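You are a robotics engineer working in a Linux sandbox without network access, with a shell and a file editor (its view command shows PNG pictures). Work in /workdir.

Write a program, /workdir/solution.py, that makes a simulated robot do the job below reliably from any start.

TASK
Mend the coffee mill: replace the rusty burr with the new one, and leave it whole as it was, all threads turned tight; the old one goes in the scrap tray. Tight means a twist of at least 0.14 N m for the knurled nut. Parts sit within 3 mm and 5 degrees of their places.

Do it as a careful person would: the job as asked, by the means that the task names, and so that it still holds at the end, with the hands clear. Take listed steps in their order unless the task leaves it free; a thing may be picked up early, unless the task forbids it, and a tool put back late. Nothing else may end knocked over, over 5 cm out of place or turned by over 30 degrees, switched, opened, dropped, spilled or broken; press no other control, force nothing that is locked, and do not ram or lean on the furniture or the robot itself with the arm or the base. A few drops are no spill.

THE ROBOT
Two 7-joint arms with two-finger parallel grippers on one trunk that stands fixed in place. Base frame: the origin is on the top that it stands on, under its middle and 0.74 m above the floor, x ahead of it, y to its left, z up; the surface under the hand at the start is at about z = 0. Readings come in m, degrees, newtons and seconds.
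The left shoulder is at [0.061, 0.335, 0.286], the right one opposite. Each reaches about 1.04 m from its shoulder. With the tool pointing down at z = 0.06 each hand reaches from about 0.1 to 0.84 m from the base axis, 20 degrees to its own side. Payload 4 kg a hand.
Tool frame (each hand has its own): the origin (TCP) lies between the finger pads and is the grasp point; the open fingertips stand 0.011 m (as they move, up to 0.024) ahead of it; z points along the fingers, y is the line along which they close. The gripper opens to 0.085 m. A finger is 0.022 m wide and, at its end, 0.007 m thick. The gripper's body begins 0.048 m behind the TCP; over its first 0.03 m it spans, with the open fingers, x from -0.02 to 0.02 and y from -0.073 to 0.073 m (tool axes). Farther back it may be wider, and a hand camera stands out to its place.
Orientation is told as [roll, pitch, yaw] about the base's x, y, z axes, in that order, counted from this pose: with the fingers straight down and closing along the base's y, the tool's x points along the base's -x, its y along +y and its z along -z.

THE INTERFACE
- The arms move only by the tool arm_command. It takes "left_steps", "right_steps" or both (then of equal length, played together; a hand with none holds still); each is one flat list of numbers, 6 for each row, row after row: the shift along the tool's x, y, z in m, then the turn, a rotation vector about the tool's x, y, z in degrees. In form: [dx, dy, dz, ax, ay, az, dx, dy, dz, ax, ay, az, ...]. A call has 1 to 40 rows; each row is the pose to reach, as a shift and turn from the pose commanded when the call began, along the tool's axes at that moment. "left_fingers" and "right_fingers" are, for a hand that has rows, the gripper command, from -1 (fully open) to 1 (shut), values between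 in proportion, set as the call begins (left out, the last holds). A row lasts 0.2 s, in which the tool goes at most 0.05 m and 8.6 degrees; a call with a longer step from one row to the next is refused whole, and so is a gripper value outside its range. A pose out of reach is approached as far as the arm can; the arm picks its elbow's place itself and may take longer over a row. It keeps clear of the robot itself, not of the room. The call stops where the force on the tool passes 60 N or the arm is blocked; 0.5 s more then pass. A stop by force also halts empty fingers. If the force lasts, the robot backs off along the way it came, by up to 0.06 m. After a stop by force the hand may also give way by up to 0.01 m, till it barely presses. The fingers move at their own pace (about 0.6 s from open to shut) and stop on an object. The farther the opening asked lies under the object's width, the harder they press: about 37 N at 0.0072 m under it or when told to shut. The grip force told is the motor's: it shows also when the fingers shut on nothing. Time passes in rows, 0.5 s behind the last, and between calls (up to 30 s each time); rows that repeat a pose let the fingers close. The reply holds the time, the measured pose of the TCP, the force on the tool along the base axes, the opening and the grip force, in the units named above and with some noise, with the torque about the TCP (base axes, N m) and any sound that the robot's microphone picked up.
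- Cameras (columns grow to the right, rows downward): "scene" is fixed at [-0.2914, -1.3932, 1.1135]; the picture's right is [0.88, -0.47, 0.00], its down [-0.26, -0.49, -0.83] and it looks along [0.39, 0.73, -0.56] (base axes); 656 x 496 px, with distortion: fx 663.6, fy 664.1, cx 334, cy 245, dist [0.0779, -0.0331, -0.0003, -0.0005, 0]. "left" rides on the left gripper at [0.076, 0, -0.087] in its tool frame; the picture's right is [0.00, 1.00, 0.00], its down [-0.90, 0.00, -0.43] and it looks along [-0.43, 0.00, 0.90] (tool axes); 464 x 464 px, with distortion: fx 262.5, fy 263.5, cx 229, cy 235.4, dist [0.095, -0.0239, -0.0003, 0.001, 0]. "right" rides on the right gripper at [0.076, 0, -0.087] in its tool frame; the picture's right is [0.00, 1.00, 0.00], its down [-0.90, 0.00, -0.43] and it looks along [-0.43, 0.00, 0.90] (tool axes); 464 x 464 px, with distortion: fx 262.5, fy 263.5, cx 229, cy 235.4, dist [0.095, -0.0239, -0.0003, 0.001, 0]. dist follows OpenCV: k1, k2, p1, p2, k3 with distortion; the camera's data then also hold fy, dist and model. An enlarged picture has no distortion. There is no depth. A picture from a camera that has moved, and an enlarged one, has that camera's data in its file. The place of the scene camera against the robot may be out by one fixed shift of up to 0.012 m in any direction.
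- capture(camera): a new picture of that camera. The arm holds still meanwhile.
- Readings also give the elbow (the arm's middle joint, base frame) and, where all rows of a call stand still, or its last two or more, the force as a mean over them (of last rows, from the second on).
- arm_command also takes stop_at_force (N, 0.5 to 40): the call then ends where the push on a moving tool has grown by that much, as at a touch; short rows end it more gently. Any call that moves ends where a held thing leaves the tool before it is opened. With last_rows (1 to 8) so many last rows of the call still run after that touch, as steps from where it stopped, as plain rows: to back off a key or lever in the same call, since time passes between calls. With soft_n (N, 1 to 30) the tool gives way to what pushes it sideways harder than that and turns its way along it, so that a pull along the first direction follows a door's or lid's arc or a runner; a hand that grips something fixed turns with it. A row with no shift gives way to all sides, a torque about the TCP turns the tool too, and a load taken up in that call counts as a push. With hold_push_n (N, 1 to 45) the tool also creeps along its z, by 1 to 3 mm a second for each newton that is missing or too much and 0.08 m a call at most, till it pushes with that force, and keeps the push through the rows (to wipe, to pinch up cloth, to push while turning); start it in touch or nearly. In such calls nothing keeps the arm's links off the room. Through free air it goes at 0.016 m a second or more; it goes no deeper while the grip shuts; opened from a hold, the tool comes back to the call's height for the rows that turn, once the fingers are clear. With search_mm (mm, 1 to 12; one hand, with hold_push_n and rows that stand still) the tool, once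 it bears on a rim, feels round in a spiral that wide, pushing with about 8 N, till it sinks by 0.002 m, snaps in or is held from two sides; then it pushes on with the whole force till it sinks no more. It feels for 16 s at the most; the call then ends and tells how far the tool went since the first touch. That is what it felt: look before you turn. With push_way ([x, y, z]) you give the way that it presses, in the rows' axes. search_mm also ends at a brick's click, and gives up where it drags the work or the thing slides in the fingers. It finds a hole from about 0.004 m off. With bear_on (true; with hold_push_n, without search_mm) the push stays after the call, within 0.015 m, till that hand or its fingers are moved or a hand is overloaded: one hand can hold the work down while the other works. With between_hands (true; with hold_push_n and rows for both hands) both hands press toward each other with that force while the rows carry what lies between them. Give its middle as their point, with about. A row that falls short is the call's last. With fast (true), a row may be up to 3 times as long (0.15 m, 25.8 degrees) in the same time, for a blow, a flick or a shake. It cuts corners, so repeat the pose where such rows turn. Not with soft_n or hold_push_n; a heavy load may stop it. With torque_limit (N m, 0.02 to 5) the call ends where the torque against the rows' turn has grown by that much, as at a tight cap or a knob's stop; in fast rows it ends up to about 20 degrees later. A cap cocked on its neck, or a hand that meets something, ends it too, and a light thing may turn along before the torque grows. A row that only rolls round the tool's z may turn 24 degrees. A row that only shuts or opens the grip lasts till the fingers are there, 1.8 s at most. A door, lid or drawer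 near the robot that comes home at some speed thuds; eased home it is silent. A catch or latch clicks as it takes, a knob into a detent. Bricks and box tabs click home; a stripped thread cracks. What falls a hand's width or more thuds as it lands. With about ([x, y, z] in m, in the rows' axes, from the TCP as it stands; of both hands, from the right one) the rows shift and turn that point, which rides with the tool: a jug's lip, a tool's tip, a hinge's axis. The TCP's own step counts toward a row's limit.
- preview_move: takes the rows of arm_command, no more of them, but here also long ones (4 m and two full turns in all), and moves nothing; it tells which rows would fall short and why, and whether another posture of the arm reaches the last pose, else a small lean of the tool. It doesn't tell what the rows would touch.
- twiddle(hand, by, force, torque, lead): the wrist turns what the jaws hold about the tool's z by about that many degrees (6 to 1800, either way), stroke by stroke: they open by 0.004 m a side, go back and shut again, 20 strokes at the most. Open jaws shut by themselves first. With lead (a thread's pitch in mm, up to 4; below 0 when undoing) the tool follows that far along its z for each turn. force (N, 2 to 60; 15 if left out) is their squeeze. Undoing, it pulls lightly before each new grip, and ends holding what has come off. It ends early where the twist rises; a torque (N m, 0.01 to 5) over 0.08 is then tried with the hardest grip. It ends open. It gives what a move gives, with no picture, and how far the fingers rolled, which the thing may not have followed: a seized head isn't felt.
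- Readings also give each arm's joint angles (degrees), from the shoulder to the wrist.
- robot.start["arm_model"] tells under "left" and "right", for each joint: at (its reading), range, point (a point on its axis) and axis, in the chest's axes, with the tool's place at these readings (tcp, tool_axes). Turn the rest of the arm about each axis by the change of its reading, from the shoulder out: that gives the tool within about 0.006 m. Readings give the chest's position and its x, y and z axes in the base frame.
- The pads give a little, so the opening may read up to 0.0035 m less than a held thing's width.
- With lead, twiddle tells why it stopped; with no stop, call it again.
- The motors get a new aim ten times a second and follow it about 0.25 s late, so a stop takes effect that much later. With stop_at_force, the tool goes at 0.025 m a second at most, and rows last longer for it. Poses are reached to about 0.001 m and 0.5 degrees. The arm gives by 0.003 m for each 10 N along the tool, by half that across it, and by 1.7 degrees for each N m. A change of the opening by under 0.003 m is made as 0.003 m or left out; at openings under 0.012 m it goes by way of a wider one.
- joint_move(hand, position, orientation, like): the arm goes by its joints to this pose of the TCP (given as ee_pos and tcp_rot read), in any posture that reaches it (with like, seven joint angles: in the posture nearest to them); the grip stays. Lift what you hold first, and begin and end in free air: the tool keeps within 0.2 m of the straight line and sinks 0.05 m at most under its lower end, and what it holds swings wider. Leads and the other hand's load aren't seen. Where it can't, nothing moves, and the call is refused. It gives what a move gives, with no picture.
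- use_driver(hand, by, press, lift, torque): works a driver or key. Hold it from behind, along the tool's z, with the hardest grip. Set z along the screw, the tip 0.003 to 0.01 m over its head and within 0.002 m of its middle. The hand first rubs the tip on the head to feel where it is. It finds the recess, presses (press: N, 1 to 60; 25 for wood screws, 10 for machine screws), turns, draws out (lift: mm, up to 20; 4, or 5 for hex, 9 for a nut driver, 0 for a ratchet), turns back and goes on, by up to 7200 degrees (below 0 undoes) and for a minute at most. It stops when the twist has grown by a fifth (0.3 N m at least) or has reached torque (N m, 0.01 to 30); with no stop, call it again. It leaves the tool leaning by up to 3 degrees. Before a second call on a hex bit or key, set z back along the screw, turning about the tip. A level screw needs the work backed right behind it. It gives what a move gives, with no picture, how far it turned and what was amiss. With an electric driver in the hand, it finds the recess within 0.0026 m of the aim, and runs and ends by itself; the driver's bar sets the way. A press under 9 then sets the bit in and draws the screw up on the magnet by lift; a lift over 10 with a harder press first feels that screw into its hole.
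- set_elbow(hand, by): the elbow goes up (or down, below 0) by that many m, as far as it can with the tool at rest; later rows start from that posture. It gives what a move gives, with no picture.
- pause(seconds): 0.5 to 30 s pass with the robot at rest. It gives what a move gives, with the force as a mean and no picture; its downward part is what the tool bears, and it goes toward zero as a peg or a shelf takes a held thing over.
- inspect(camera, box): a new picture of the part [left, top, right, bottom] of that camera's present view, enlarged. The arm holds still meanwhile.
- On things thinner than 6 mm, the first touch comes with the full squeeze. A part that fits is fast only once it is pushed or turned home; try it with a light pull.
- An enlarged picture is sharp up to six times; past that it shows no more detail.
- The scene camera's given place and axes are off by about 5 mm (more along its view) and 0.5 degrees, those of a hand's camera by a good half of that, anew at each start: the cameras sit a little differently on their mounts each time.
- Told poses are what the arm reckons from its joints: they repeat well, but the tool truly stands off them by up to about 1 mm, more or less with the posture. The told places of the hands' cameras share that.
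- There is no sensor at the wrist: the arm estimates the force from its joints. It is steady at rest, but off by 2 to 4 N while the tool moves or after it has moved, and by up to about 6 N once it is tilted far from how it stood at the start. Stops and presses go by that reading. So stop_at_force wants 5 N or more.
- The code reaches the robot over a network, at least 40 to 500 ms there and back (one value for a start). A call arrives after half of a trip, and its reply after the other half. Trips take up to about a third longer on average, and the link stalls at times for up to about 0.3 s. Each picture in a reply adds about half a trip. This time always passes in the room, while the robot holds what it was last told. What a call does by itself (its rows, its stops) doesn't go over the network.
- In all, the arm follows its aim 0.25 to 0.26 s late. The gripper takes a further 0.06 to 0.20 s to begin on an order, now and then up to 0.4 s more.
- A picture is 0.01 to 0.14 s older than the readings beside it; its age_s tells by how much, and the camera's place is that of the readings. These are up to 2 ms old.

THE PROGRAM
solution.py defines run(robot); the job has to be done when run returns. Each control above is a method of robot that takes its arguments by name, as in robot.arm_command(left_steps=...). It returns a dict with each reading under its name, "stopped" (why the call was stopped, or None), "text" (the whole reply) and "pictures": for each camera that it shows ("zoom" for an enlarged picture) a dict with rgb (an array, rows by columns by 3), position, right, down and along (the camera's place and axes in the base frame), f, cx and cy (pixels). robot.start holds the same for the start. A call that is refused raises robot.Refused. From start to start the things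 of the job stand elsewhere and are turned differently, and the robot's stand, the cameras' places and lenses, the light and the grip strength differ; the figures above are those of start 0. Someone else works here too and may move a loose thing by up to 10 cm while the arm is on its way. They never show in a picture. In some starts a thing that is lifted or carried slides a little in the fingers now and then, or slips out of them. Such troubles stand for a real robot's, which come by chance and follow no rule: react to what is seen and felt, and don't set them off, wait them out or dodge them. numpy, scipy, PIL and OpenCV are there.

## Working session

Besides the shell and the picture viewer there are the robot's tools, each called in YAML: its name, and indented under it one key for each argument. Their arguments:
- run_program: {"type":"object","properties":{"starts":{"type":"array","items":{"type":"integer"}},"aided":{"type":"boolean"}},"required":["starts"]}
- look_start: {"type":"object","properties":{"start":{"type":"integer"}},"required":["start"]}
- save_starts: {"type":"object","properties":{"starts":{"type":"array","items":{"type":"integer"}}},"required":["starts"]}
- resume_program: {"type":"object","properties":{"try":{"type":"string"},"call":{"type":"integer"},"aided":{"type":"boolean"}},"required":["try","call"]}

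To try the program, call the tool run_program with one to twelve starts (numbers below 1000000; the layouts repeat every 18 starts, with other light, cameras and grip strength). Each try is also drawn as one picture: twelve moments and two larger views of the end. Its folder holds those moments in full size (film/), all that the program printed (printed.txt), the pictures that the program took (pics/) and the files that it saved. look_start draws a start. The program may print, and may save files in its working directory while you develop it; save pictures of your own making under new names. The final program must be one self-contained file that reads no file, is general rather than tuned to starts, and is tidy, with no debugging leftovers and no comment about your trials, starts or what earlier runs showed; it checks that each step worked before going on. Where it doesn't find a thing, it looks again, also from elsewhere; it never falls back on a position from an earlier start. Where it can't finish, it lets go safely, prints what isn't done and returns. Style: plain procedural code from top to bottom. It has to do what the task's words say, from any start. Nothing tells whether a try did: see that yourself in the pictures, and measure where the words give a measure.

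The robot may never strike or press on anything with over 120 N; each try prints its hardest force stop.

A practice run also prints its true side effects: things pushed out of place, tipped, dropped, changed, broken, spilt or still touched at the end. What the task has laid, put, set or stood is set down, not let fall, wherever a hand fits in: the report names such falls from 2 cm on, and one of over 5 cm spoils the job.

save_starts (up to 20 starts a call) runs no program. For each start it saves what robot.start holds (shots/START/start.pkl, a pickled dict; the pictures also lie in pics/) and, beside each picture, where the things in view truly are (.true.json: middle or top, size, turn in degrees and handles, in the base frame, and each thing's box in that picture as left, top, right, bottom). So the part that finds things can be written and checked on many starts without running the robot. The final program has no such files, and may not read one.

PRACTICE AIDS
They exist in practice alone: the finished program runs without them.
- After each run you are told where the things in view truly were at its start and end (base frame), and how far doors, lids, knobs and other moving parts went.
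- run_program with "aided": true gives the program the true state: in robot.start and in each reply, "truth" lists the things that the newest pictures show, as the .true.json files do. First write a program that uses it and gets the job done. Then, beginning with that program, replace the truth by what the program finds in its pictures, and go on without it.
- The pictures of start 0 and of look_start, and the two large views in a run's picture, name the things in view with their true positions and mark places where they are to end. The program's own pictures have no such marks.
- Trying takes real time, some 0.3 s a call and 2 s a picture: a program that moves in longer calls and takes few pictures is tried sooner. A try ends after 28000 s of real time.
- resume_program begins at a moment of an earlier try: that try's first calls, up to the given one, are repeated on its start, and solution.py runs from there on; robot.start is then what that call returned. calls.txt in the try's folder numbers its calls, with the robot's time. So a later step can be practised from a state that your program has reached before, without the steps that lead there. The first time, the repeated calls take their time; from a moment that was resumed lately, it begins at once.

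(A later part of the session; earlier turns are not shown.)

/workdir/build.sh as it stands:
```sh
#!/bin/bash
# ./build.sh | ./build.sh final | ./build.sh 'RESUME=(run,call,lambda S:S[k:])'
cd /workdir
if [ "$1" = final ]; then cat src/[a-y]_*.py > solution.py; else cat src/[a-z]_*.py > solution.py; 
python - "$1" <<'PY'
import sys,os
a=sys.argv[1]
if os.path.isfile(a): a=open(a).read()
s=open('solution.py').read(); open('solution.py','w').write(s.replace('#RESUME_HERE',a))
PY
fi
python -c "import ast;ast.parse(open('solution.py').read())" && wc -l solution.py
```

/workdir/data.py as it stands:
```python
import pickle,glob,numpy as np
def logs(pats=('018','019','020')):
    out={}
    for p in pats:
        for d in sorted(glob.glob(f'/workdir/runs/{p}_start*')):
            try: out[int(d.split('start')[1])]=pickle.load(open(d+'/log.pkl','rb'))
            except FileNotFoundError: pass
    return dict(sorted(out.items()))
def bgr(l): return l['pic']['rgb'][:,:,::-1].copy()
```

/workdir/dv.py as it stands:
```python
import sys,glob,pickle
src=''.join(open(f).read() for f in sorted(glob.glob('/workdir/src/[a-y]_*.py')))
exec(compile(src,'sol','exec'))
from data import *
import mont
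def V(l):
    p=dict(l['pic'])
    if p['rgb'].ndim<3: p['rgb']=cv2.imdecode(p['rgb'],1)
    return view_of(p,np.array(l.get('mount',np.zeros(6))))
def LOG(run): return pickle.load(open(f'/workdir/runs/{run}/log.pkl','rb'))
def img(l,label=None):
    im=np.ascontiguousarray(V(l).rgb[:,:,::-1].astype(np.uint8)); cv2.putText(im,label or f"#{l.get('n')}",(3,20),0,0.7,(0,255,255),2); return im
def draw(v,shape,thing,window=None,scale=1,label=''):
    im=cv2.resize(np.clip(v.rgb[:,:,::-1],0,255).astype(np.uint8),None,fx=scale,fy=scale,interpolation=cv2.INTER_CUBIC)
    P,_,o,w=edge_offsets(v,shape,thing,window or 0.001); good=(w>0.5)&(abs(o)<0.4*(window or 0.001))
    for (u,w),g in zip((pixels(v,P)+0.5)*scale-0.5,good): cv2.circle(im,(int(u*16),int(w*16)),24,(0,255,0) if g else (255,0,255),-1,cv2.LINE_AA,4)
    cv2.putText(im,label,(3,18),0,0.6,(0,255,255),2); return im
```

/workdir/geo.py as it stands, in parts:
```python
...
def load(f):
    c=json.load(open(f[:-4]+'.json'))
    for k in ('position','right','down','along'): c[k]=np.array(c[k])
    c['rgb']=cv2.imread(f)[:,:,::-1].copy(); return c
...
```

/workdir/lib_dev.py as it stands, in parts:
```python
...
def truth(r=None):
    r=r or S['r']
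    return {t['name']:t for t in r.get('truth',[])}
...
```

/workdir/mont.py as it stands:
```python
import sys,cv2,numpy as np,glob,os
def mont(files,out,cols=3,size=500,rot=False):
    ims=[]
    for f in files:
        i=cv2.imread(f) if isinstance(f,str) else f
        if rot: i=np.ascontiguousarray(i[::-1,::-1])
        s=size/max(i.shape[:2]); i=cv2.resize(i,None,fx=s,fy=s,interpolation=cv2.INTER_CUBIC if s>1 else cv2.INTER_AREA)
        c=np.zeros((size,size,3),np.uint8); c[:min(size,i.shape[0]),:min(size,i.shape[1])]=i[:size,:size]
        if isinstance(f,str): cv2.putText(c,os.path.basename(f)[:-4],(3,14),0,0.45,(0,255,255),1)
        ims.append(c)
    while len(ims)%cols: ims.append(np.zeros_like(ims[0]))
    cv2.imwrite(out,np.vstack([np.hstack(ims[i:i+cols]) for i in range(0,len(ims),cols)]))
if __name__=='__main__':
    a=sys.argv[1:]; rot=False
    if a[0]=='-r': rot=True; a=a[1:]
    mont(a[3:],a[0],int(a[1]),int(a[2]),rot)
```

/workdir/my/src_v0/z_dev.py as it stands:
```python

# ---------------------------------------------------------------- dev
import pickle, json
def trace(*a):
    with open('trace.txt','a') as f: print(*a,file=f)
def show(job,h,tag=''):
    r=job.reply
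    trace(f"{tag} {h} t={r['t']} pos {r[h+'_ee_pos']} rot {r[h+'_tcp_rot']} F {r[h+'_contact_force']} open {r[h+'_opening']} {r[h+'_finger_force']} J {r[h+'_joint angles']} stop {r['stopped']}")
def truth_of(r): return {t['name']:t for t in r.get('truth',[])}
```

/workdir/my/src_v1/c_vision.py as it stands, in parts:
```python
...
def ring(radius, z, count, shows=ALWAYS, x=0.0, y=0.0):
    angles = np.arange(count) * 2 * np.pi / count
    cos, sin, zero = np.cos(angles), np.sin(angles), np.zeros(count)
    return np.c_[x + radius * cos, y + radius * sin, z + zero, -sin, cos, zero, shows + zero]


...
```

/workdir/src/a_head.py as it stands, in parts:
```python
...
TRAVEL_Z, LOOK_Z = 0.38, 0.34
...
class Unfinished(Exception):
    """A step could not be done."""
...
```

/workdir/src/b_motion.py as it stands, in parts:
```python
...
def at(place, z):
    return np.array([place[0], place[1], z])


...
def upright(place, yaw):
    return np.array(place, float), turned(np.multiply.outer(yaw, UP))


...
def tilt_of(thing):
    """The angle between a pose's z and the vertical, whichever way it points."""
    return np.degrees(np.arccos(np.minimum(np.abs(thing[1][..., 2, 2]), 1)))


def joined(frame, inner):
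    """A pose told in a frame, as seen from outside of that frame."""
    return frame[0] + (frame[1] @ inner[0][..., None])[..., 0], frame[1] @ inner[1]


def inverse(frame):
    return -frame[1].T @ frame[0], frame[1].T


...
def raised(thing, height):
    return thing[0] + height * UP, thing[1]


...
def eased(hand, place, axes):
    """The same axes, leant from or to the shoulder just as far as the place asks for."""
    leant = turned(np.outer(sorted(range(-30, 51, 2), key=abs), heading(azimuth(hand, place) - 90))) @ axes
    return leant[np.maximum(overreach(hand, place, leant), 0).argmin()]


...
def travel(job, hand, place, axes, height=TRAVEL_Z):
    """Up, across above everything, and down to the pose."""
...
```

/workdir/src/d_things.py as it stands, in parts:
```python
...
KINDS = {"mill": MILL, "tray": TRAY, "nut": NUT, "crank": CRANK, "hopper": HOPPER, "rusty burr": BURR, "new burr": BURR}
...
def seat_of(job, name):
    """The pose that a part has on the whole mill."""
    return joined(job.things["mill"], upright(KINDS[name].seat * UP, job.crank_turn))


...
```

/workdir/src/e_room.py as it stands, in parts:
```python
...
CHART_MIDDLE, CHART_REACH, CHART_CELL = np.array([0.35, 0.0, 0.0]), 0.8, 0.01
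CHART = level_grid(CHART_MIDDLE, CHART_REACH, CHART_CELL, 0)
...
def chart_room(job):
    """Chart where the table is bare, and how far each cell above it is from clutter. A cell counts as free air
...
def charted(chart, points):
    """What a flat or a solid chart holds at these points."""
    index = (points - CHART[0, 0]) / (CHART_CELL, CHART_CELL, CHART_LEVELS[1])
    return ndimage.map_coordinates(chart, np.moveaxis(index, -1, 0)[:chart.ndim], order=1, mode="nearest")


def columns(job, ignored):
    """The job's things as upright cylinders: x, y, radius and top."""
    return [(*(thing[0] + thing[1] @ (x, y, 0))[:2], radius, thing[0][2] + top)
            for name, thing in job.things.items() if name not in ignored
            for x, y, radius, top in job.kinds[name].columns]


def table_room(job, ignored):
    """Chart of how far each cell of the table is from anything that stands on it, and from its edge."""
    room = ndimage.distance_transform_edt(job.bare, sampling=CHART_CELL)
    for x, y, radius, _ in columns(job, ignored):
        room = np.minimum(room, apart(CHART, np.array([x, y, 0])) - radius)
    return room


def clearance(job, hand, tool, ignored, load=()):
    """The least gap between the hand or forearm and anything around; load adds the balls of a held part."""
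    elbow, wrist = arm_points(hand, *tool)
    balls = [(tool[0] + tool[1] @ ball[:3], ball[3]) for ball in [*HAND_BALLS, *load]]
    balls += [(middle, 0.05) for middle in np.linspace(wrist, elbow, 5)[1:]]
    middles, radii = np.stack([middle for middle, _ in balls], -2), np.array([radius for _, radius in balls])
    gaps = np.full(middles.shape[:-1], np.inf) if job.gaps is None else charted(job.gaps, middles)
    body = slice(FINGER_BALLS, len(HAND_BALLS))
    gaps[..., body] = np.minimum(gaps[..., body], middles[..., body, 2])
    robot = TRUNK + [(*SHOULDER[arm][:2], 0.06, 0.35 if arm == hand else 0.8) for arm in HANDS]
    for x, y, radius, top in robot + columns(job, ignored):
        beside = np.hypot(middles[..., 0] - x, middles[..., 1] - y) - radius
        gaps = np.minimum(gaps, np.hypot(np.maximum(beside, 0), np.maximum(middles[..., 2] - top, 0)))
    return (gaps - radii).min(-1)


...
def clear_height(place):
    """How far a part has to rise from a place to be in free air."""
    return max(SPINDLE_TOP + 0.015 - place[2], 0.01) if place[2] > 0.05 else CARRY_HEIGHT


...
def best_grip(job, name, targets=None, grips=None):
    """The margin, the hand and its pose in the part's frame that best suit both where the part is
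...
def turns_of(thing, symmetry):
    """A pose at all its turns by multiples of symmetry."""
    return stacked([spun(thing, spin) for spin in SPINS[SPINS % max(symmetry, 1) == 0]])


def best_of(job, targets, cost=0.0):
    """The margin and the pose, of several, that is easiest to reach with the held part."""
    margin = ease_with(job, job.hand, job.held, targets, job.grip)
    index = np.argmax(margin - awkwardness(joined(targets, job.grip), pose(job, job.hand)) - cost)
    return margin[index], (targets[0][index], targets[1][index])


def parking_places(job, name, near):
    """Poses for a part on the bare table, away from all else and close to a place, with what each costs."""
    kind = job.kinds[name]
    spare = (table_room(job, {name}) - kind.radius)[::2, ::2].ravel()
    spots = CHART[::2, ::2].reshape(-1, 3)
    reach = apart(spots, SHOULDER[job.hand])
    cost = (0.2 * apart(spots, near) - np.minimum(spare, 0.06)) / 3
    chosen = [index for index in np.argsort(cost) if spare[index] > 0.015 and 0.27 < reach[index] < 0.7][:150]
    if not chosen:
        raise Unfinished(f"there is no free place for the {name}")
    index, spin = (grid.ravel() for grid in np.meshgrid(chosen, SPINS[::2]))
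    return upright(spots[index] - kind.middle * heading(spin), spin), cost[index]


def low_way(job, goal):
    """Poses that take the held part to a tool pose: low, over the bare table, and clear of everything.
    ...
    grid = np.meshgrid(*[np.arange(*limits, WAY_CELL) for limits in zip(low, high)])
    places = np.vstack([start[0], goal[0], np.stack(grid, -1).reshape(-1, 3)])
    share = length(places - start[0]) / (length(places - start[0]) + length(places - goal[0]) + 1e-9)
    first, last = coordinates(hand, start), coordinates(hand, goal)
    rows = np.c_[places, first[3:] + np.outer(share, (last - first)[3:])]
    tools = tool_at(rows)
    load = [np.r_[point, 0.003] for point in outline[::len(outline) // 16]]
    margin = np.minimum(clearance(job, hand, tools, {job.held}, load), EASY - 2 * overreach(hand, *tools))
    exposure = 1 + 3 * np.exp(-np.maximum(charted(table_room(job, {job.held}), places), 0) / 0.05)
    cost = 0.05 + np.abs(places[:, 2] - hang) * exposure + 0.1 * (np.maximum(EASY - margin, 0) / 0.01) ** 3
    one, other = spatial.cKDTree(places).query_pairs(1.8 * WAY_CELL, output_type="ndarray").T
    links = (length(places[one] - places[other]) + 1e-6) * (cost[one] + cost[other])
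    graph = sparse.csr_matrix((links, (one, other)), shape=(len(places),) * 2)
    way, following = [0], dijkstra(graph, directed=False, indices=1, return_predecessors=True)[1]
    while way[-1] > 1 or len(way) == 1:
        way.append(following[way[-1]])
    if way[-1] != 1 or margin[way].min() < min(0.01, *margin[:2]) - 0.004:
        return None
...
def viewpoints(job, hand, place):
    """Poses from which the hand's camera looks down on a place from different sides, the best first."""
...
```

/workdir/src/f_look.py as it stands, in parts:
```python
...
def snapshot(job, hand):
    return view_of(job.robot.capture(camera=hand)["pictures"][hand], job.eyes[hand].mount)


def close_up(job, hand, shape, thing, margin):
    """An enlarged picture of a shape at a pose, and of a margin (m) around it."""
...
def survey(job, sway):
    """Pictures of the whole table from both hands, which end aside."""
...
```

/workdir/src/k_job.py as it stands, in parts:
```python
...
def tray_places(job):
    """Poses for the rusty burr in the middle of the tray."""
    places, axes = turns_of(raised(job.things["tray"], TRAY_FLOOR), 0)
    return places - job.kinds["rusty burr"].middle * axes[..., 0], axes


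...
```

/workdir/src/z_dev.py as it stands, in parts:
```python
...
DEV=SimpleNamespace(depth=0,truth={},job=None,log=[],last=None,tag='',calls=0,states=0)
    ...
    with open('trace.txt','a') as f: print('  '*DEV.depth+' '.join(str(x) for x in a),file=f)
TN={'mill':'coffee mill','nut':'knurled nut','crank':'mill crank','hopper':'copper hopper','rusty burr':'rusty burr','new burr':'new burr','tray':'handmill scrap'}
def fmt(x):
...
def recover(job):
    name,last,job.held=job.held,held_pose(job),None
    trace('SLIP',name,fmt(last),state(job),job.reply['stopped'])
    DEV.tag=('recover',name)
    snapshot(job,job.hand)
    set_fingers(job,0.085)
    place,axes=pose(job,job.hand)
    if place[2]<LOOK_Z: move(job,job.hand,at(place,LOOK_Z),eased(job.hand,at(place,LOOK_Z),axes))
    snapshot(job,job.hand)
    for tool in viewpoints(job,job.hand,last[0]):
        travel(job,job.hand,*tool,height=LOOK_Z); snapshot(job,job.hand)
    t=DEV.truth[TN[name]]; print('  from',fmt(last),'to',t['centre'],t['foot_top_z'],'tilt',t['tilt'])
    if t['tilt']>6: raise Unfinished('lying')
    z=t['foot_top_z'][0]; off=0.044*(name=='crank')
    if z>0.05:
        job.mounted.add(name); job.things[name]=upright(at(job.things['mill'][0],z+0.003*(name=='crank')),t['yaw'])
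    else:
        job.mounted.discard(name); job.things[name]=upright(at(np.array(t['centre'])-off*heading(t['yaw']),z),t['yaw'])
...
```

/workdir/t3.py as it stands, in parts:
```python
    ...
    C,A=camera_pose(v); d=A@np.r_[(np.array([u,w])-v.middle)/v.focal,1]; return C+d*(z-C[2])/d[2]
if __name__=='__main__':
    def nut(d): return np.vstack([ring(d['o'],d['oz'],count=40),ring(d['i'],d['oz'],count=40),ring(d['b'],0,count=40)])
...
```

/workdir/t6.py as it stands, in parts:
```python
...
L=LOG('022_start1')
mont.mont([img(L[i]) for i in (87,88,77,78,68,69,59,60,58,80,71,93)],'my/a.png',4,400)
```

```bash
cd /workdir && cat > t2.py <<'EOF'
from dv import *
import time,os
def jobs():
    if os.path.exists('my/jobs.pkl'): return pickle.load(open('my/jobs.pkl','rb'))
    L=logs(); J={}
    for s in L:
        T=L[s]['T']
        job=SimpleNamespace(things={},mounted={"nut","crank","hopper","rusty burr"},hand=None,gaps=None,held=None,crank_turn=0)
        job.overviews=[V(l) for l in L[s]['log'] if l['tag'] in ('survey','mill','burr','tray')]
        for k,t in (('mill',T['coffee mill']),('tray',T['handmill scrap']),('new burr',T['new burr'])):
            job.things[k]=upright(at(t.get('centre',t.get('top')),0),t['yaw'])
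        chart_room(job); job.things.update({n:seat_of(job,n) for n in job.mounted}); job.overviews=[]; job.gaps=job.gaps.astype(np.float32); J[s]=job
    pickle.dump(J,open('my/jobs.pkl','wb')); return J
def pose(job,hand): return job.tool
def chart_img(job):
    H=(job.gaps==0).sum(-1); im=cv2.applyColorMap((H*15).astype(np.uint8),cv2.COLORMAP_BONE); im[H==0]=(40,70,40); return cv2.resize(im,None,fx=3,fy=3,interpolation=0)
def px(p): i=(p-CHART[0,0])[:2]/0.01*3+1; return int(i[1]),int(i[0])
if __name__=='__main__':
  ims=[]
  for s,job in jobs().items():
    job.kinds=dict(KINDS); out=[]; t0=time.time(); im=chart_img(job)
    def take(n,tg=None):
        m,h,g=best_grip(job,n,tg); job.hand=h; job.grip=g; job.held=n; job.tool=raised(joined(job.things[n],g),clear_height(job.things[n][0])); job.mounted.discard(n)
        return f"{n[:3]} {h[0]}{tilt_of(g):.0f} {m*1e3:.0f}"
    def go(th,z,draw=True):
        place,axes=joined((at(th[0],z),th[1]),job.grip); w=low_way(job,(place,eased(job.hand,place,axes)))
        if not w: return 'NOWAY'
        hs=[joined(t,inverse(job.grip))[0] for t in w]
        if draw:
            for p in hs: cv2.circle(im,px(p),2,cv2.applyColorMap(np.array([[min(p[2]/0.3,1)*255]],np.uint8),cv2.COLORMAP_JET)[0,0].tolist(),-1)
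        return f"n{len(w)}"
    try:
        for n in ('nut','crank','hopper'):
            o=take(n); m,pk=best_of(job,*parking_places(job,n,job.things['mill'][0])); out.append(o+f" {m*1e3:.0f} "+go(pk,0.15)); job.things[n]=pk
        o=take('rusty burr',tray_places(job)); m,tg=best_of(job,tray_places(job)); out.append(o+' '+go(tg,0.11)); job.things['rusty burr']=tg
        for x,y,r,_ in columns(job,()): cv2.circle(im,px(np.array([x,y,0])),int(r*300),(255,255,255),1)
        for n,sym in (('new burr',90),('hopper',360),('crank',360),('nut',0)):
            tg=turns_of(seat_of(job,n),sym); o=take(n,tg); m,th=best_of(job,tg); out.append(o+' '+go(th,0.251,n=='new burr')); job.things[n]=th; job.mounted.add(n)
    except Unfinished as e: out.append(repr(e))
    ims.append(np.ascontiguousarray(im[::-1,::-1][70:400,70:420]))
    print(s,*out,f'{time.time()-t0:.0f}s',sep='|')
  mont.mont(ims,'my/a.png',6,300)
EOF
python t2.py
```

```text
Traceback (most recent call last):
  File "/workdir/t2.py", line 34, in <module>
    o=take(n); m,pk=best_of(job,*parking_places(job,n,job.things['mill'][0])); out.append(o+f" {m*1e3:.0f} "+go(pk,0.15)); job.things[n]=pk
                    ~~~~~~~^^^^^^^^^^^^^^^^^^^^^^^^^^^^^^^^^^^^^^^^^^^^^^^^^^
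  File "sol", line 639, in best_of
  File "sol", line 167, in pose
AttributeError: 'types.SimpleNamespace' object has no attribute 'reply'
```

View /workdir/my/a.png

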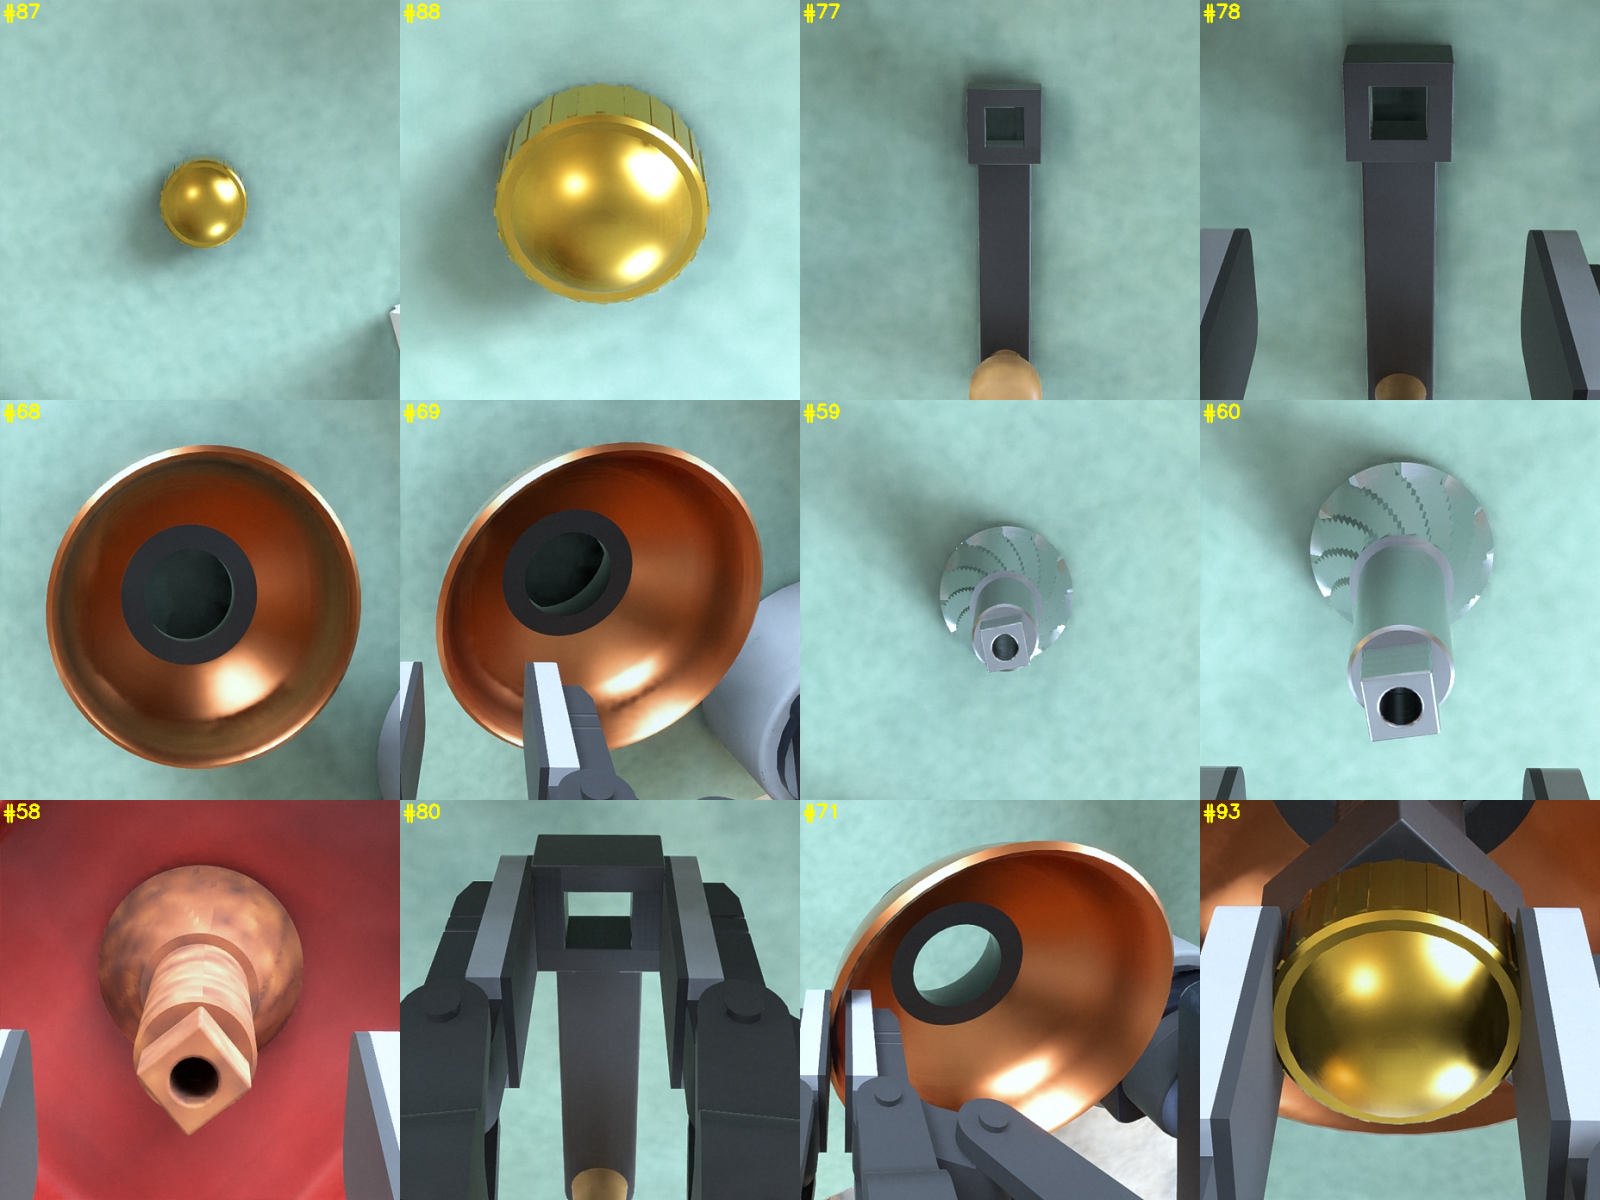

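```bash
cd /workdir && sed -i 's/^def pose(job,hand): return job.tool/import dv; dv.pose=lambda job,hand: job.tool/' t2.py && python t2.py
```

```text
0|nut l0 30 30 n7|cra l0 29 30 n6|hop l11 30 30 n6|rus r16 25 n21|new r0 30 n9|hop r11 30 n12|cra l0 29 n9|nut l0 30 n9|3s
1|nut l0 30 30 n8|cra l0 29 30 n6|hop l11 30 29 n6|rus r16 22 n21|new r4 30 n9|hop r12 30 n11|cra l0 29 n9|nut l0 30 n10|3s
2|nut l0 30 30 n8|cra l0 30 28 n8|hop l11 30 30 n9|rus l28 28 n26|new l8 28 n9|hop l11 30 n12|cra l0 28 n9|nut l0 30 n12|3s
3|nut r0 30 30 n6|cra r0 29 29 n12|hop r11 30 29 n13|rus r32 28 n31|new r0 30 n9|hop r11 29 n14|cra r0 29 n13|nut r0 30 n9|3s
4|nut r0 30 30 n5|cra r0 30 30 n9|hop r11 29 29 n10|rus r24 30 n28|new r4 24 n9|hop r11 29 n10|cra r0 30 n11|nut r0 30 n9|3s
5|nut l0 30 30 n6|cra l0 29 30 n9|hop l11 30 30 n7|rus l0 29 n33|new l12 17 n9|hop l11 30 n9|cra l0 29 n10|nut l0 30 n9|3s
6|nut l0 30 30 n7|cra l0 30 29 n8|hop l11 30 30 n13|rus l32 9 n36|new l16 30 n9|hop l11 30 n13|cra l0 29 n9|nut l0 30 n9|3s
7|nut l0 30 30 n6|cra l0 28 29 n15|hop l11 30 30 n8|rus l0 29 n24|new l24 30 n10|hop l11 30 n9|cra l0 28 n16|nut l0 30 n9|3s
8|nut l0 30 30 n5|cra l0 29 28 n11|hop l11 30 27 n10|rus l24 30 n24|new r16 29 n9|hop l11 29 n10|cra l0 28 n11|nut l0 30 n9|3s
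9|nut r0 30 30 n5|cra r0 30 30 n10|hop r11 30 30 n8|rus r12 29 n24|new r0 30 n9|hop r11 30 n10|cra r0 30 n18|nut r0 30 n9|3s
10|nut r0 30 30 n5|cra r0 28 28 n6|hop r11 30 30 n11|rus r16 18 n45|new r0 30 n9|hop r11 30 n14|cra r0 28 n9|nut r0 30 n9|3s
11|nut l0 30 30 n7|cra l0 29 29 n9|hop l11 30 30 n6|rus l0 29 n23|new l20 30 n9|hop l12 30 n9|cra l0 29 n9|nut l0 30 n9|3s
12|nut r0 30 30 n7|cra r0 28 29 n6|hop r11 30 30 n6|rus r20 29 n32|new r24 10 n18|hop r11 30 n9|cra r0 28 n10|nut r0 30 n10|3s
13|nut r0 30 30 n7|cra r0 29 29 n9|hop r11 30 30 n9|rus r20 29 n26|new r0 30 n9|hop r11 30 n10|cra r0 29 n9|nut r0 30 n10|3s
14|nut l0 30 30 n5|cra l0 29 29 n8|hop l11 30 30 n6|rus l12 25 n29|new l0 30 n9|hop l11 30 n13|cra l0 29 n10|nut l0 30 n9|3s
15|nut r0 30 30 n7|cra r0 30 30 n13|hop r11 29 29 n17|rus r24 29 n26|new r0 30 n9|hop r11 29 n18|cra r0 30 n13|nut r0 30 n9|3s
16|nut r0 30 30 n5|cra r0 29 29 n11|hop r12 29 29 n10|rus r12 25 n28|new r4 30 n9|hop r12 29 n12|cra r0 29 n10|nut r0 30 n9|3s
17|nut l0 30 30 n7|cra l0 29 29 n5|hop l12 30 29 n7|rus l28 28 n24|new l0 29 n9|hop l11 29 n9|cra l0 29 n9|nut l0 30 n9|3s
```

View /workdir/my/a.png

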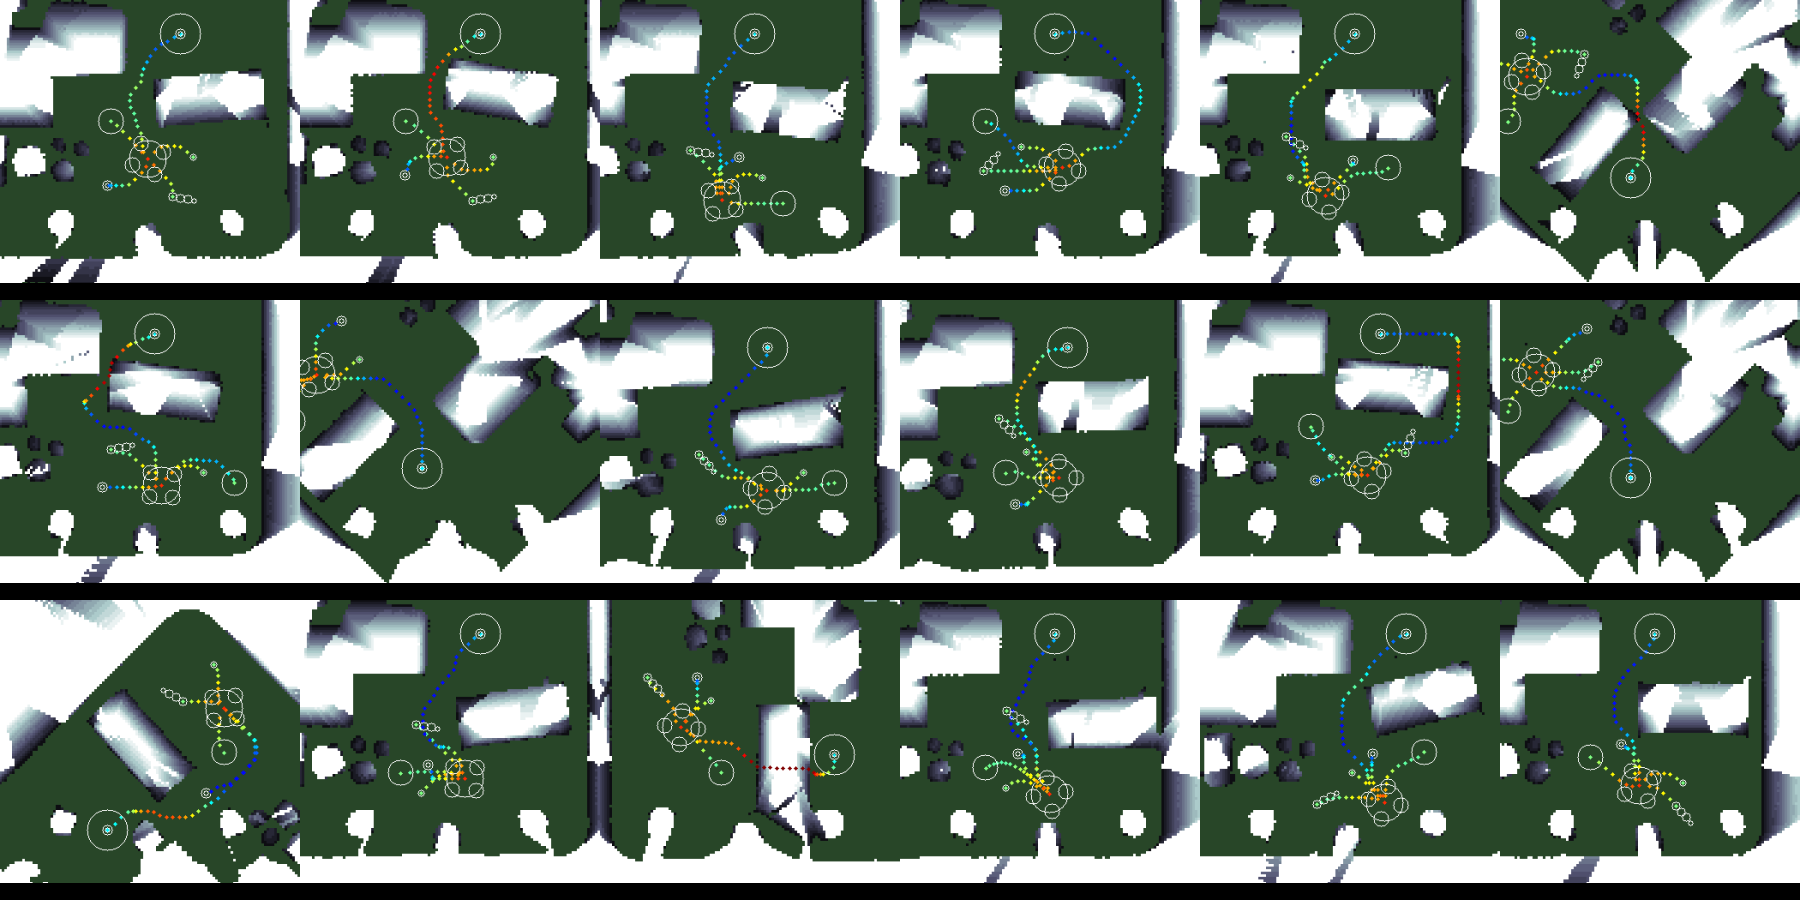

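```bash
cd /workdir && python - <<'EOF'
def sub(f,a,b,cnt=1):
    s=open(f).read(); assert a in s,(f,a); open(f,'w').write(s.replace(a,b,cnt))
e='src/e_room.py'
sub(e,'''def clearance(job''','''def brink(job):
    """Chart of how close each cell is to the table's edge: 1 at the edge, falling to 0 within."""
    top = np.zeros(job.bare.shape, np.uint8)
    cv2.fillConvexPoly(top, cv2.convexHull(cv2.findNonZero(ndimage.binary_opening(job.bare, iterations=3) * np.uint8(1))), 1)
    return np.exp(-ndimage.distance_transform_edt(top, sampling=CHART_CELL) / 0.1)


def clearance(job''')
sub(e,'''    exposure = 1 + 3 * np.exp(-np.maximum(charted(table_room(job, {job.held}), places), 0) / 0.05)
''','''    exposure = charted(1 + 3 * np.exp(-np.maximum(table_room(job, {job.held}), 0) / 0.05) + 30 * brink(job), places)
''')
sub(e,'''np.minimum(spare, 0.06)) / 3''','''np.minimum(spare, 0.06) + 0.1 * brink(job)[::2, ::2].ravel()) / 3''')
z='src/z_dev.py'
s=open(z).read()
a=s.index("    for tool in viewpoints(job,job.hand,last[0]):"); b=s.index("    if t['tilt']>6")
s=s[:a]+'''    DEV.truth.pop(TN[name],None)
    for tool in viewpoints(job,job.hand,last[0]):
        travel(job,job.hand,*tool,height=LOOK_Z); snapshot(job,job.hand)
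    if TN[name] not in DEV.truth: survey(job,0)
    if TN[name] not in DEV.truth: print('  from',fmt(last)); raise Unfinished('gone')
    t=DEV.truth[TN[name]]; print('  from',fmt(last),'to',t['centre'],t['foot_top_z'],'tilt',t['tilt'])
    DEV.tag=('rest',name)
    for tool in viewpoints(job,job.hand,np.array(t['centre'])):
        travel(job,job.hand,*tool,height=LOOK_Z); snapshot(job,job.hand); close_up(job,job.hand,ring(0.03 if name=='nut' else 0.075,0,12),upright(t['centre'],0),0)
'''+s[b:]
open(z,'w').write(s)
EOF
./build.sh
```

```text
1349 solution.py
```

run_program:
  starts: [3,4,6,7,9,12]
  aided: true

```text
start 3: the program ran to its end; ended at 283 s after 131 calls; force stops 0; side effects: handmill crank is still touched; picture: runs/023_start3/film.png
truly, at the start (base frame, m): coffee mill middle [0.272, -0.058, 0.103], turned -58.0 degrees; grounds drawer middle [0.257, -0.068, 0.044], turned -58.0 degrees; new burr middle [0.18, 0.166, 0.041], turned 15.0 degrees; copper hopper middle [0.272, -0.058, 0.144], turned -58.0 degrees; mill crank middle [0.296, -0.095, 0.201], turned -58.0 degrees; knurled nut middle [0.272, -0.058, 0.205], turned -58.0 degrees; rusty burr middle [0.272, -0.058, 0.154], turned -58.0 degrees; leaflet middle [0.529, -0.084, 0.133], turned -94.0 degrees
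truly, at the end (base frame, m): coffee mill middle [0.273, -0.058, 0.103], turned -58.0 degrees; grounds drawer middle [0.257, -0.068, 0.044], turned -58.0 degrees; new burr middle [0.18, 0.166, 0.041], turned 15.0 degrees; copper hopper middle [0.273, -0.058, 0.144], turned -58.0 degrees; mill crank middle [0.33, -0.299, 0.168], turned 120.0 degrees; knurled nut middle [0.291, 0.12, 0.009], turned 155.0 degrees; rusty burr middle [0.273, -0.058, 0.154], turned -57.0 degrees; leaflet middle [0.529, -0.084, 0.133], turned -94.0 degrees
Stopped: no bare place was found for the crank. Not done: take off the crank; take off the hopper; put the rusty burr in the scrap tray; put on the new burr; put on the hopper; put on the crank; put on the nut; check the mill; take the hand away.

start 4: the program ran to its end; ended at 299 s after 141 calls; force stops 0; side effects: handmill crank is still touched; picture: runs/023_start4/film.png
truly, at the start (base frame, m): coffee mill middle [0.161, 0.084, 0.103], turned -123.0 degrees; grounds drawer middle [0.146, 0.094, 0.044], turned -123.0 degrees; new burr middle [0.299, -0.022, 0.041], turned -102.0 degrees; copper hopper middle [0.161, 0.084, 0.144], turned -123.0 degrees; mill crank middle [0.138, 0.047, 0.201], turned -123.0 degrees; knurled nut middle [0.161, 0.084, 0.205], turned -123.0 degrees; rusty burr middle [0.161, 0.084, 0.154], turned -123.0 degrees; handmill scrap top [0.79, -0.03, 0.004], turned -10.0 degrees; leaflet middle [0.471, -0.127, 0.133], turned -90.0 degrees; stoneware weight middle [0.345, 0.353, 0.013], turned -90.0 degrees; screw lid middle [0.255, 0.425, 0.022], turned -90.0 degrees
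truly, at the end (base frame, m): coffee mill middle [0.161, 0.085, 0.103], turned -123.0 degrees; grounds drawer middle [0.146, 0.094, 0.044], turned -123.0 degrees; new burr middle [0.299, -0.022, 0.041], turned -102.0 degrees; copper hopper middle [0.162, 0.086, 0.144], turned -123.0 degrees; mill crank middle [0.511, 0.178, 0.166], turned -20.0 degrees; knurled nut middle [0.251, 0.24, 0.009], turned 85.0 degrees; rusty burr middle [0.161, 0.085, 0.154], turned -123.0 degrees; stoneware weight middle [0.345, 0.353, 0.013], turned -90.0 degrees; press grid middle [0.36, 0.44, 0.016], turned -90.0 degrees; leaflet middle [0.471, -0.127, 0.133], turned -90.0 degrees; orange t-shirt middle [0.757, 0.331, 0.036], its own corners (two of the hem, then the upper outer ends) [[0.836, 0.336, 0.005], [0.764, 0.328, 0.005], [0.707, 0.429, 0.005], [0.812, 0.254, 0.005]], the middle of its top edge [0.672, 0.354, 0.009], 20% lying open; screw lid middle [0.255, 0.425, 0.022], turned -90.0 degrees; enamel basin middle [0.76, 0.34, 0.04], turned 90.0 degrees; jar of red cabbage middle [0.295, 0.56, 0.07], turned -90.0 degrees; scrap tray middle [0.79, -0.03, 0.014], turned -10.0 degrees
Stopped: no bare place was found for the crank. Not done: take off the crank; take off the hopper; put the rusty burr in the scrap tray; put on the new burr; put on the hopper; put on the crank; put on the nut; check the mill; take the hand away.

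start 6: the program ran to its end; ended at 264 s after 130 calls; force stops 0; side effects: handmill crank is still touched; picture: runs/023_start6/film.png
truly, at the start (base frame, m): coffee mill middle [0.202, -0.056, 0.103], turned -93.0 degrees; grounds drawer middle [0.184, -0.055, 0.044], turned -93.0 degrees; new burr middle [0.196, 0.175, 0.041], turned 7.0 degrees; copper hopper middle [0.202, -0.056, 0.144], turned -93.0 degrees; mill crank middle [0.199, -0.1, 0.201], turned -93.0 degrees; knurled nut middle [0.202, -0.056, 0.205], turned -93.0 degrees; rusty burr middle [0.202, -0.056, 0.154], turned -93.0 degrees; handmill scrap top [0.79, -0.03, 0.004], turned -10.0 degrees; leaflet middle [0.566, -0.067, 0.133], turned -97.0 degrees
truly, at the end (base frame, m): coffee mill middle [0.202, -0.056, 0.103], turned -93.0 degrees; grounds drawer middle [0.184, -0.055, 0.044], turned -93.0 degrees; new burr middle [0.196, 0.175, 0.041], turned 7.0 degrees; copper hopper middle [0.202, -0.056, 0.144], turned -93.0 degrees; mill crank middle [0.089, 0.12, 0.168], turned -120.0 degrees; knurled nut middle [0.271, 0.101, 0.009], turned 73.0 degrees; rusty burr middle [0.202, -0.056, 0.154], turned -93.0 degrees; handmill scrap top [0.79, -0.03, 0.004], turned -10.0 degrees; screw lid middle [0.255, 0.425, 0.022], turned -90.0 degrees; stoneware weight middle [0.345, 0.353, 0.013], turned -90.0 degrees
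Stopped: no bare place was found for the crank. Not done: take off the crank; take off the hopper; put the rusty burr in the scrap tray; put on the new burr; put on the hopper; put on the crank; put on the nut; check the mill; take the hand away.

start 7: the program ran to its end; ended at 268 s after 130 calls; force stops 0; side effects: handmill crank is still touched; picture: runs/023_start7/film.png
truly, at the start (base frame, m): coffee mill middle [0.631, 0.507, 0.103], turned 107.0 degrees; grounds drawer middle [0.648, 0.512, 0.044], turned 107.0 degrees; new burr middle [0.842, 0.411, 0.041], turned 134.0 degrees; copper hopper middle [0.631, 0.507, 0.144], turned 107.0 degrees; mill crank middle [0.618, 0.548, 0.201], turned 107.0 degrees; knurled nut middle [0.631, 0.507, 0.205], turned 107.0 degrees; rusty burr middle [0.631, 0.507, 0.154], turned 107.0 degrees; handmill scrap top [0.269, 0.099, 0.004], turned -145.0 degrees; leaflet middle [0.349, 0.402, 0.133], turned 134.0 degrees; scrap tray middle [0.269, 0.099, 0.014], turned -145.0 degrees; orange t-shirt middle [0.547, -0.132, 0.036], its own corners (two of the hem, then the upper outer ends) [[0.494, -0.192, 0.005], [0.54, -0.135, 0.005], [0.652, -0.167, 0.005], [0.454, -0.117, 0.005]], the middle of its top edge [0.623, -0.089, 0.009], 20% lying open; enamel basin middle [0.552, -0.141, 0.04], turned -45.0 degrees
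truly, at the end (base frame, m): coffee mill middle [0.631, 0.507, 0.103], turned 107.0 degrees; grounds drawer middle [0.648, 0.512, 0.044], turned 107.0 degrees; new burr middle [0.842, 0.411, 0.041], turned 134.0 degrees; copper hopper middle [0.631, 0.507, 0.144], turned 107.0 degrees; mill crank middle [0.53, 0.8, 0.168], turned 140.0 degrees; knurled nut middle [0.59, 0.68, 0.009], turned 5.0 degrees; rusty burr middle [0.631, 0.506, 0.154], turned 107.0 degrees; handmill scrap top [0.269, 0.099, 0.004], turned -145.0 degrees; leaflet middle [0.349, 0.402, 0.133], turned 134.0 degrees
Stopped: no bare place was found for the crank. Not done: take off the crank; take off the hopper; put the rusty burr in the scrap tray; put on the new burr; put on the hopper; put on the crank; put on the nut; check the mill; take the hand away.

start 9: the program ran to its end; ended at 263 s after 130 calls; force stops 0; side effects: handmill crank is still touched; picture: runs/023_start9/film.png
truly, at the start (base frame, m): coffee mill middle [0.231, -0.046, 0.103], turned -133.0 degrees; grounds drawer middle [0.218, -0.034, 0.044], turned -133.0 degrees; new burr middle [0.128, 0.125, 0.041], turned -48.0 degrees; copper hopper middle [0.231, -0.046, 0.144], turned -133.0 degrees; mill crank middle [0.201, -0.078, 0.201], turned -133.0 degrees; knurled nut middle [0.231, -0.046, 0.205], turned -133.0 degrees; rusty burr middle [0.231, -0.046, 0.154], turned -133.0 degrees; leaflet middle [0.508, -0.171, 0.133], turned -89.0 degrees; stoneware weight middle [0.295, 0.303, 0.013], turned -90.0 degrees
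truly, at the end (base frame, m): coffee mill middle [0.231, -0.046, 0.103], turned -133.0 degrees; grounds drawer middle [0.218, -0.034, 0.044], turned -133.0 degrees; new burr middle [0.128, 0.125, 0.041], turned -48.0 degrees; copper hopper middle [0.232, -0.046, 0.144], turned -133.0 degrees; mill crank middle [0.388, 0.261, 0.166], turned 140.0 degrees; knurled nut middle [0.33, 0.1, 0.009], turned 108.0 degrees; rusty burr middle [0.232, -0.047, 0.154], turned -132.0 degrees; stoneware weight middle [0.295, 0.303, 0.013], turned -90.0 degrees; press grid middle [0.31, 0.39, 0.016], turned -90.0 degrees; screw lid middle [0.205, 0.375, 0.022], turned -90.0 degrees; orange t-shirt middle [0.707, 0.281, 0.036], its own corners (two of the hem, then the upper outer ends) [[0.786, 0.286, 0.005], [0.714, 0.278, 0.005], [0.657, 0.379, 0.005], [0.762, 0.204, 0.005]], the middle of its top edge [0.622, 0.304, 0.009], 20% lying open; enamel basin middle [0.71, 0.29, 0.04], turned 90.0 degrees; jar of red cabbage middle [0.245, 0.51, 0.07], turned -90.0 degrees; leaflet middle [0.478, 0.63, 0.133], turned -90.0 degrees; leaflet middle [0.508, -0.171, 0.133], turned -89.0 degrees; grommet middle [0.32, 0.623, 0.036], turned -90.0 degrees
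Stopped: no bare place was found for the crank. Not done: take off the crank; take off the hopper; put the rusty burr in the scrap tray; put on the new burr; put on the hopper; put on the crank; put on the nut; check the mill; take the hand away.

start 12: the program ran to its end; ended at 346 s after 166 calls; force stops 0; side effects: none; picture: runs/023_start12/film.png
truly, at the start (base frame, m): coffee mill middle [0.503, -0.3, 0.103], turned 94.0 degrees; grounds drawer middle [0.521, -0.299, 0.044], turned 94.0 degrees; new burr middle [0.173, -0.227, 0.041], turned 99.0 degrees; copper hopper middle [0.503, -0.3, 0.144], turned 94.0 degrees; mill crank middle [0.501, -0.257, 0.201], turned 94.0 degrees; knurled nut middle [0.503, -0.3, 0.205], turned 94.0 degrees; rusty burr middle [0.503, -0.3, 0.154], turned 94.0 degrees; handmill scrap top [0.028, 0.156, 0.004], turned 125.0 degrees; leaflet middle [0.361, 0.021, 0.133], turned 42.0 degrees
truly, at the end (base frame, m): coffee mill middle [0.504, -0.3, 0.103], turned 94.0 degrees; grounds drawer middle [0.522, -0.299, 0.044], turned 94.0 degrees; new burr middle [0.173, -0.227, 0.041], turned 99.0 degrees; copper hopper middle [0.504, -0.3, 0.144], turned 94.0 degrees; mill crank middle [0.371, -0.447, 0.013], turned 18.0 degrees; knurled nut middle [0.511, -0.12, 0.009], turned -16.0 degrees; rusty burr middle [0.504, -0.301, 0.154], turned 93.0 degrees; handmill scrap top [0.028, 0.156, 0.004], turned 125.0 degrees; screw lid middle [0.085, -0.544, 0.022], turned 45.0 degrees; stoneware weight middle [0.072, -0.43, 0.013], turned 45.0 degrees
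the crank slipped out of the fingers; looking for it
  from P(321.3,-407.2,44.0 y3.5 t0.0) to [0.371, -0.447, 0.013] [-0.004, 0.03] tilt 82
Stopped: lying. Not done: take off the crank; take off the hopper; put the rusty burr in the scrap tray; put on the new burr; put on the hopper; put on the crank; put on the nut; check the mill; take the hand away.
```

```bash
cd /workdir; grep -v '#[0-9]' runs/023_start12/trace.txt | cut -c1-250 | grep -B14 -A1 SLIP; cat > t6.py <<'EOF'
from dv import *
L=LOG('023_start12')
mont.mont([img(l) for l in L[-13:-9]]+[img(l) for l in L[-6:]][1::2]+[img(L[-2])],'my/a.png',4,400)
EOF
python t6.py
```

```text
. check_hold [] -> None   | true 502,-256 z[0.177, 0.223] y94.0 t4
> park []
  . best_of [[arr arr] arr] -> [0.0279 P(322.5,-462.3,0.0 y80.0 t0.0)]  
  . carry [P(322.5,-462.3,0.0 y80.0 t0.0) 0.1500] -> None  t=283.6 r T(322.8,-463.8,175.5 y-100 l0.3) F[-0.5, -1.1, -1.3] o0.0239 g36.9 el0.70 
  . best_of [[arr arr] arr] -> [0.0287 P(642.5,-182.3,0.0 y80.0 t0.0)]  
  . carry [P(642.5,-182.3,0.0 y80.0 t0.0) 0.1500] -> None  t=289.1 r T(641.5,-180.3,176.2 y-100 l0.1) F[-1.6, -0.4, -2.3] o0.0239 g36.8 el0.58 
  . best_of [[arr arr] arr] -> [0.0289 P(602.5,-82.3,0.0 y80.0 t0.0)]  
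  . carry [P(602.5,-82.3,0.0 y80.0 t0.0) 0.1500] -> None  t=290.9 r T(602.7,-82.3,175.9 y-100 l0.1) F[-0.6, -0.1, -1.8] o0.0239 g37.2 el0.58 
  . best_of [[arr arr] arr] -> [0.0279 P(442.5,-522.3,0.0 y80.0 t0.0)]  
  . carry [P(442.5,-522.3,0.0 y80.0 t0.0) 0.1500] -> None  t=296.8 r T(442.4,-523.0,175.4 y-100 l0.1) F[-0.8, -0.9, -1.8] o0.0239 g36.9 el0.67 
  . best_of [[arr arr] arr] -> [0.0237 P(322.5,-217.7,0.0 y-80.0 t0.0)]  
  ! carry Slipped('the crank slipped out of the fingers')
  ! park Slipped('the crank slipped out of the fingers')
STATE 147 recover
SLIP crank P(321.3,-407.2,44.0 y3.5 t0.0)  t=300.4 r T(321.3,-407.2,70.0 y-176 l0.0) F[-0.6, -0.8, -0.9] o0.0 g28.6 el0.67 stopped in row 14 (right hand): the held thing left the tool; the commanded pose is now the measured one
. travel [right [0.278, -0.395, 0.34] arr] -> None  t=306.2 r T(278.2,-394.8,340.0 y165 l0.2) F[-0.1, -0.1, -0.3] o0.0853 g0.0 el0.70 
```

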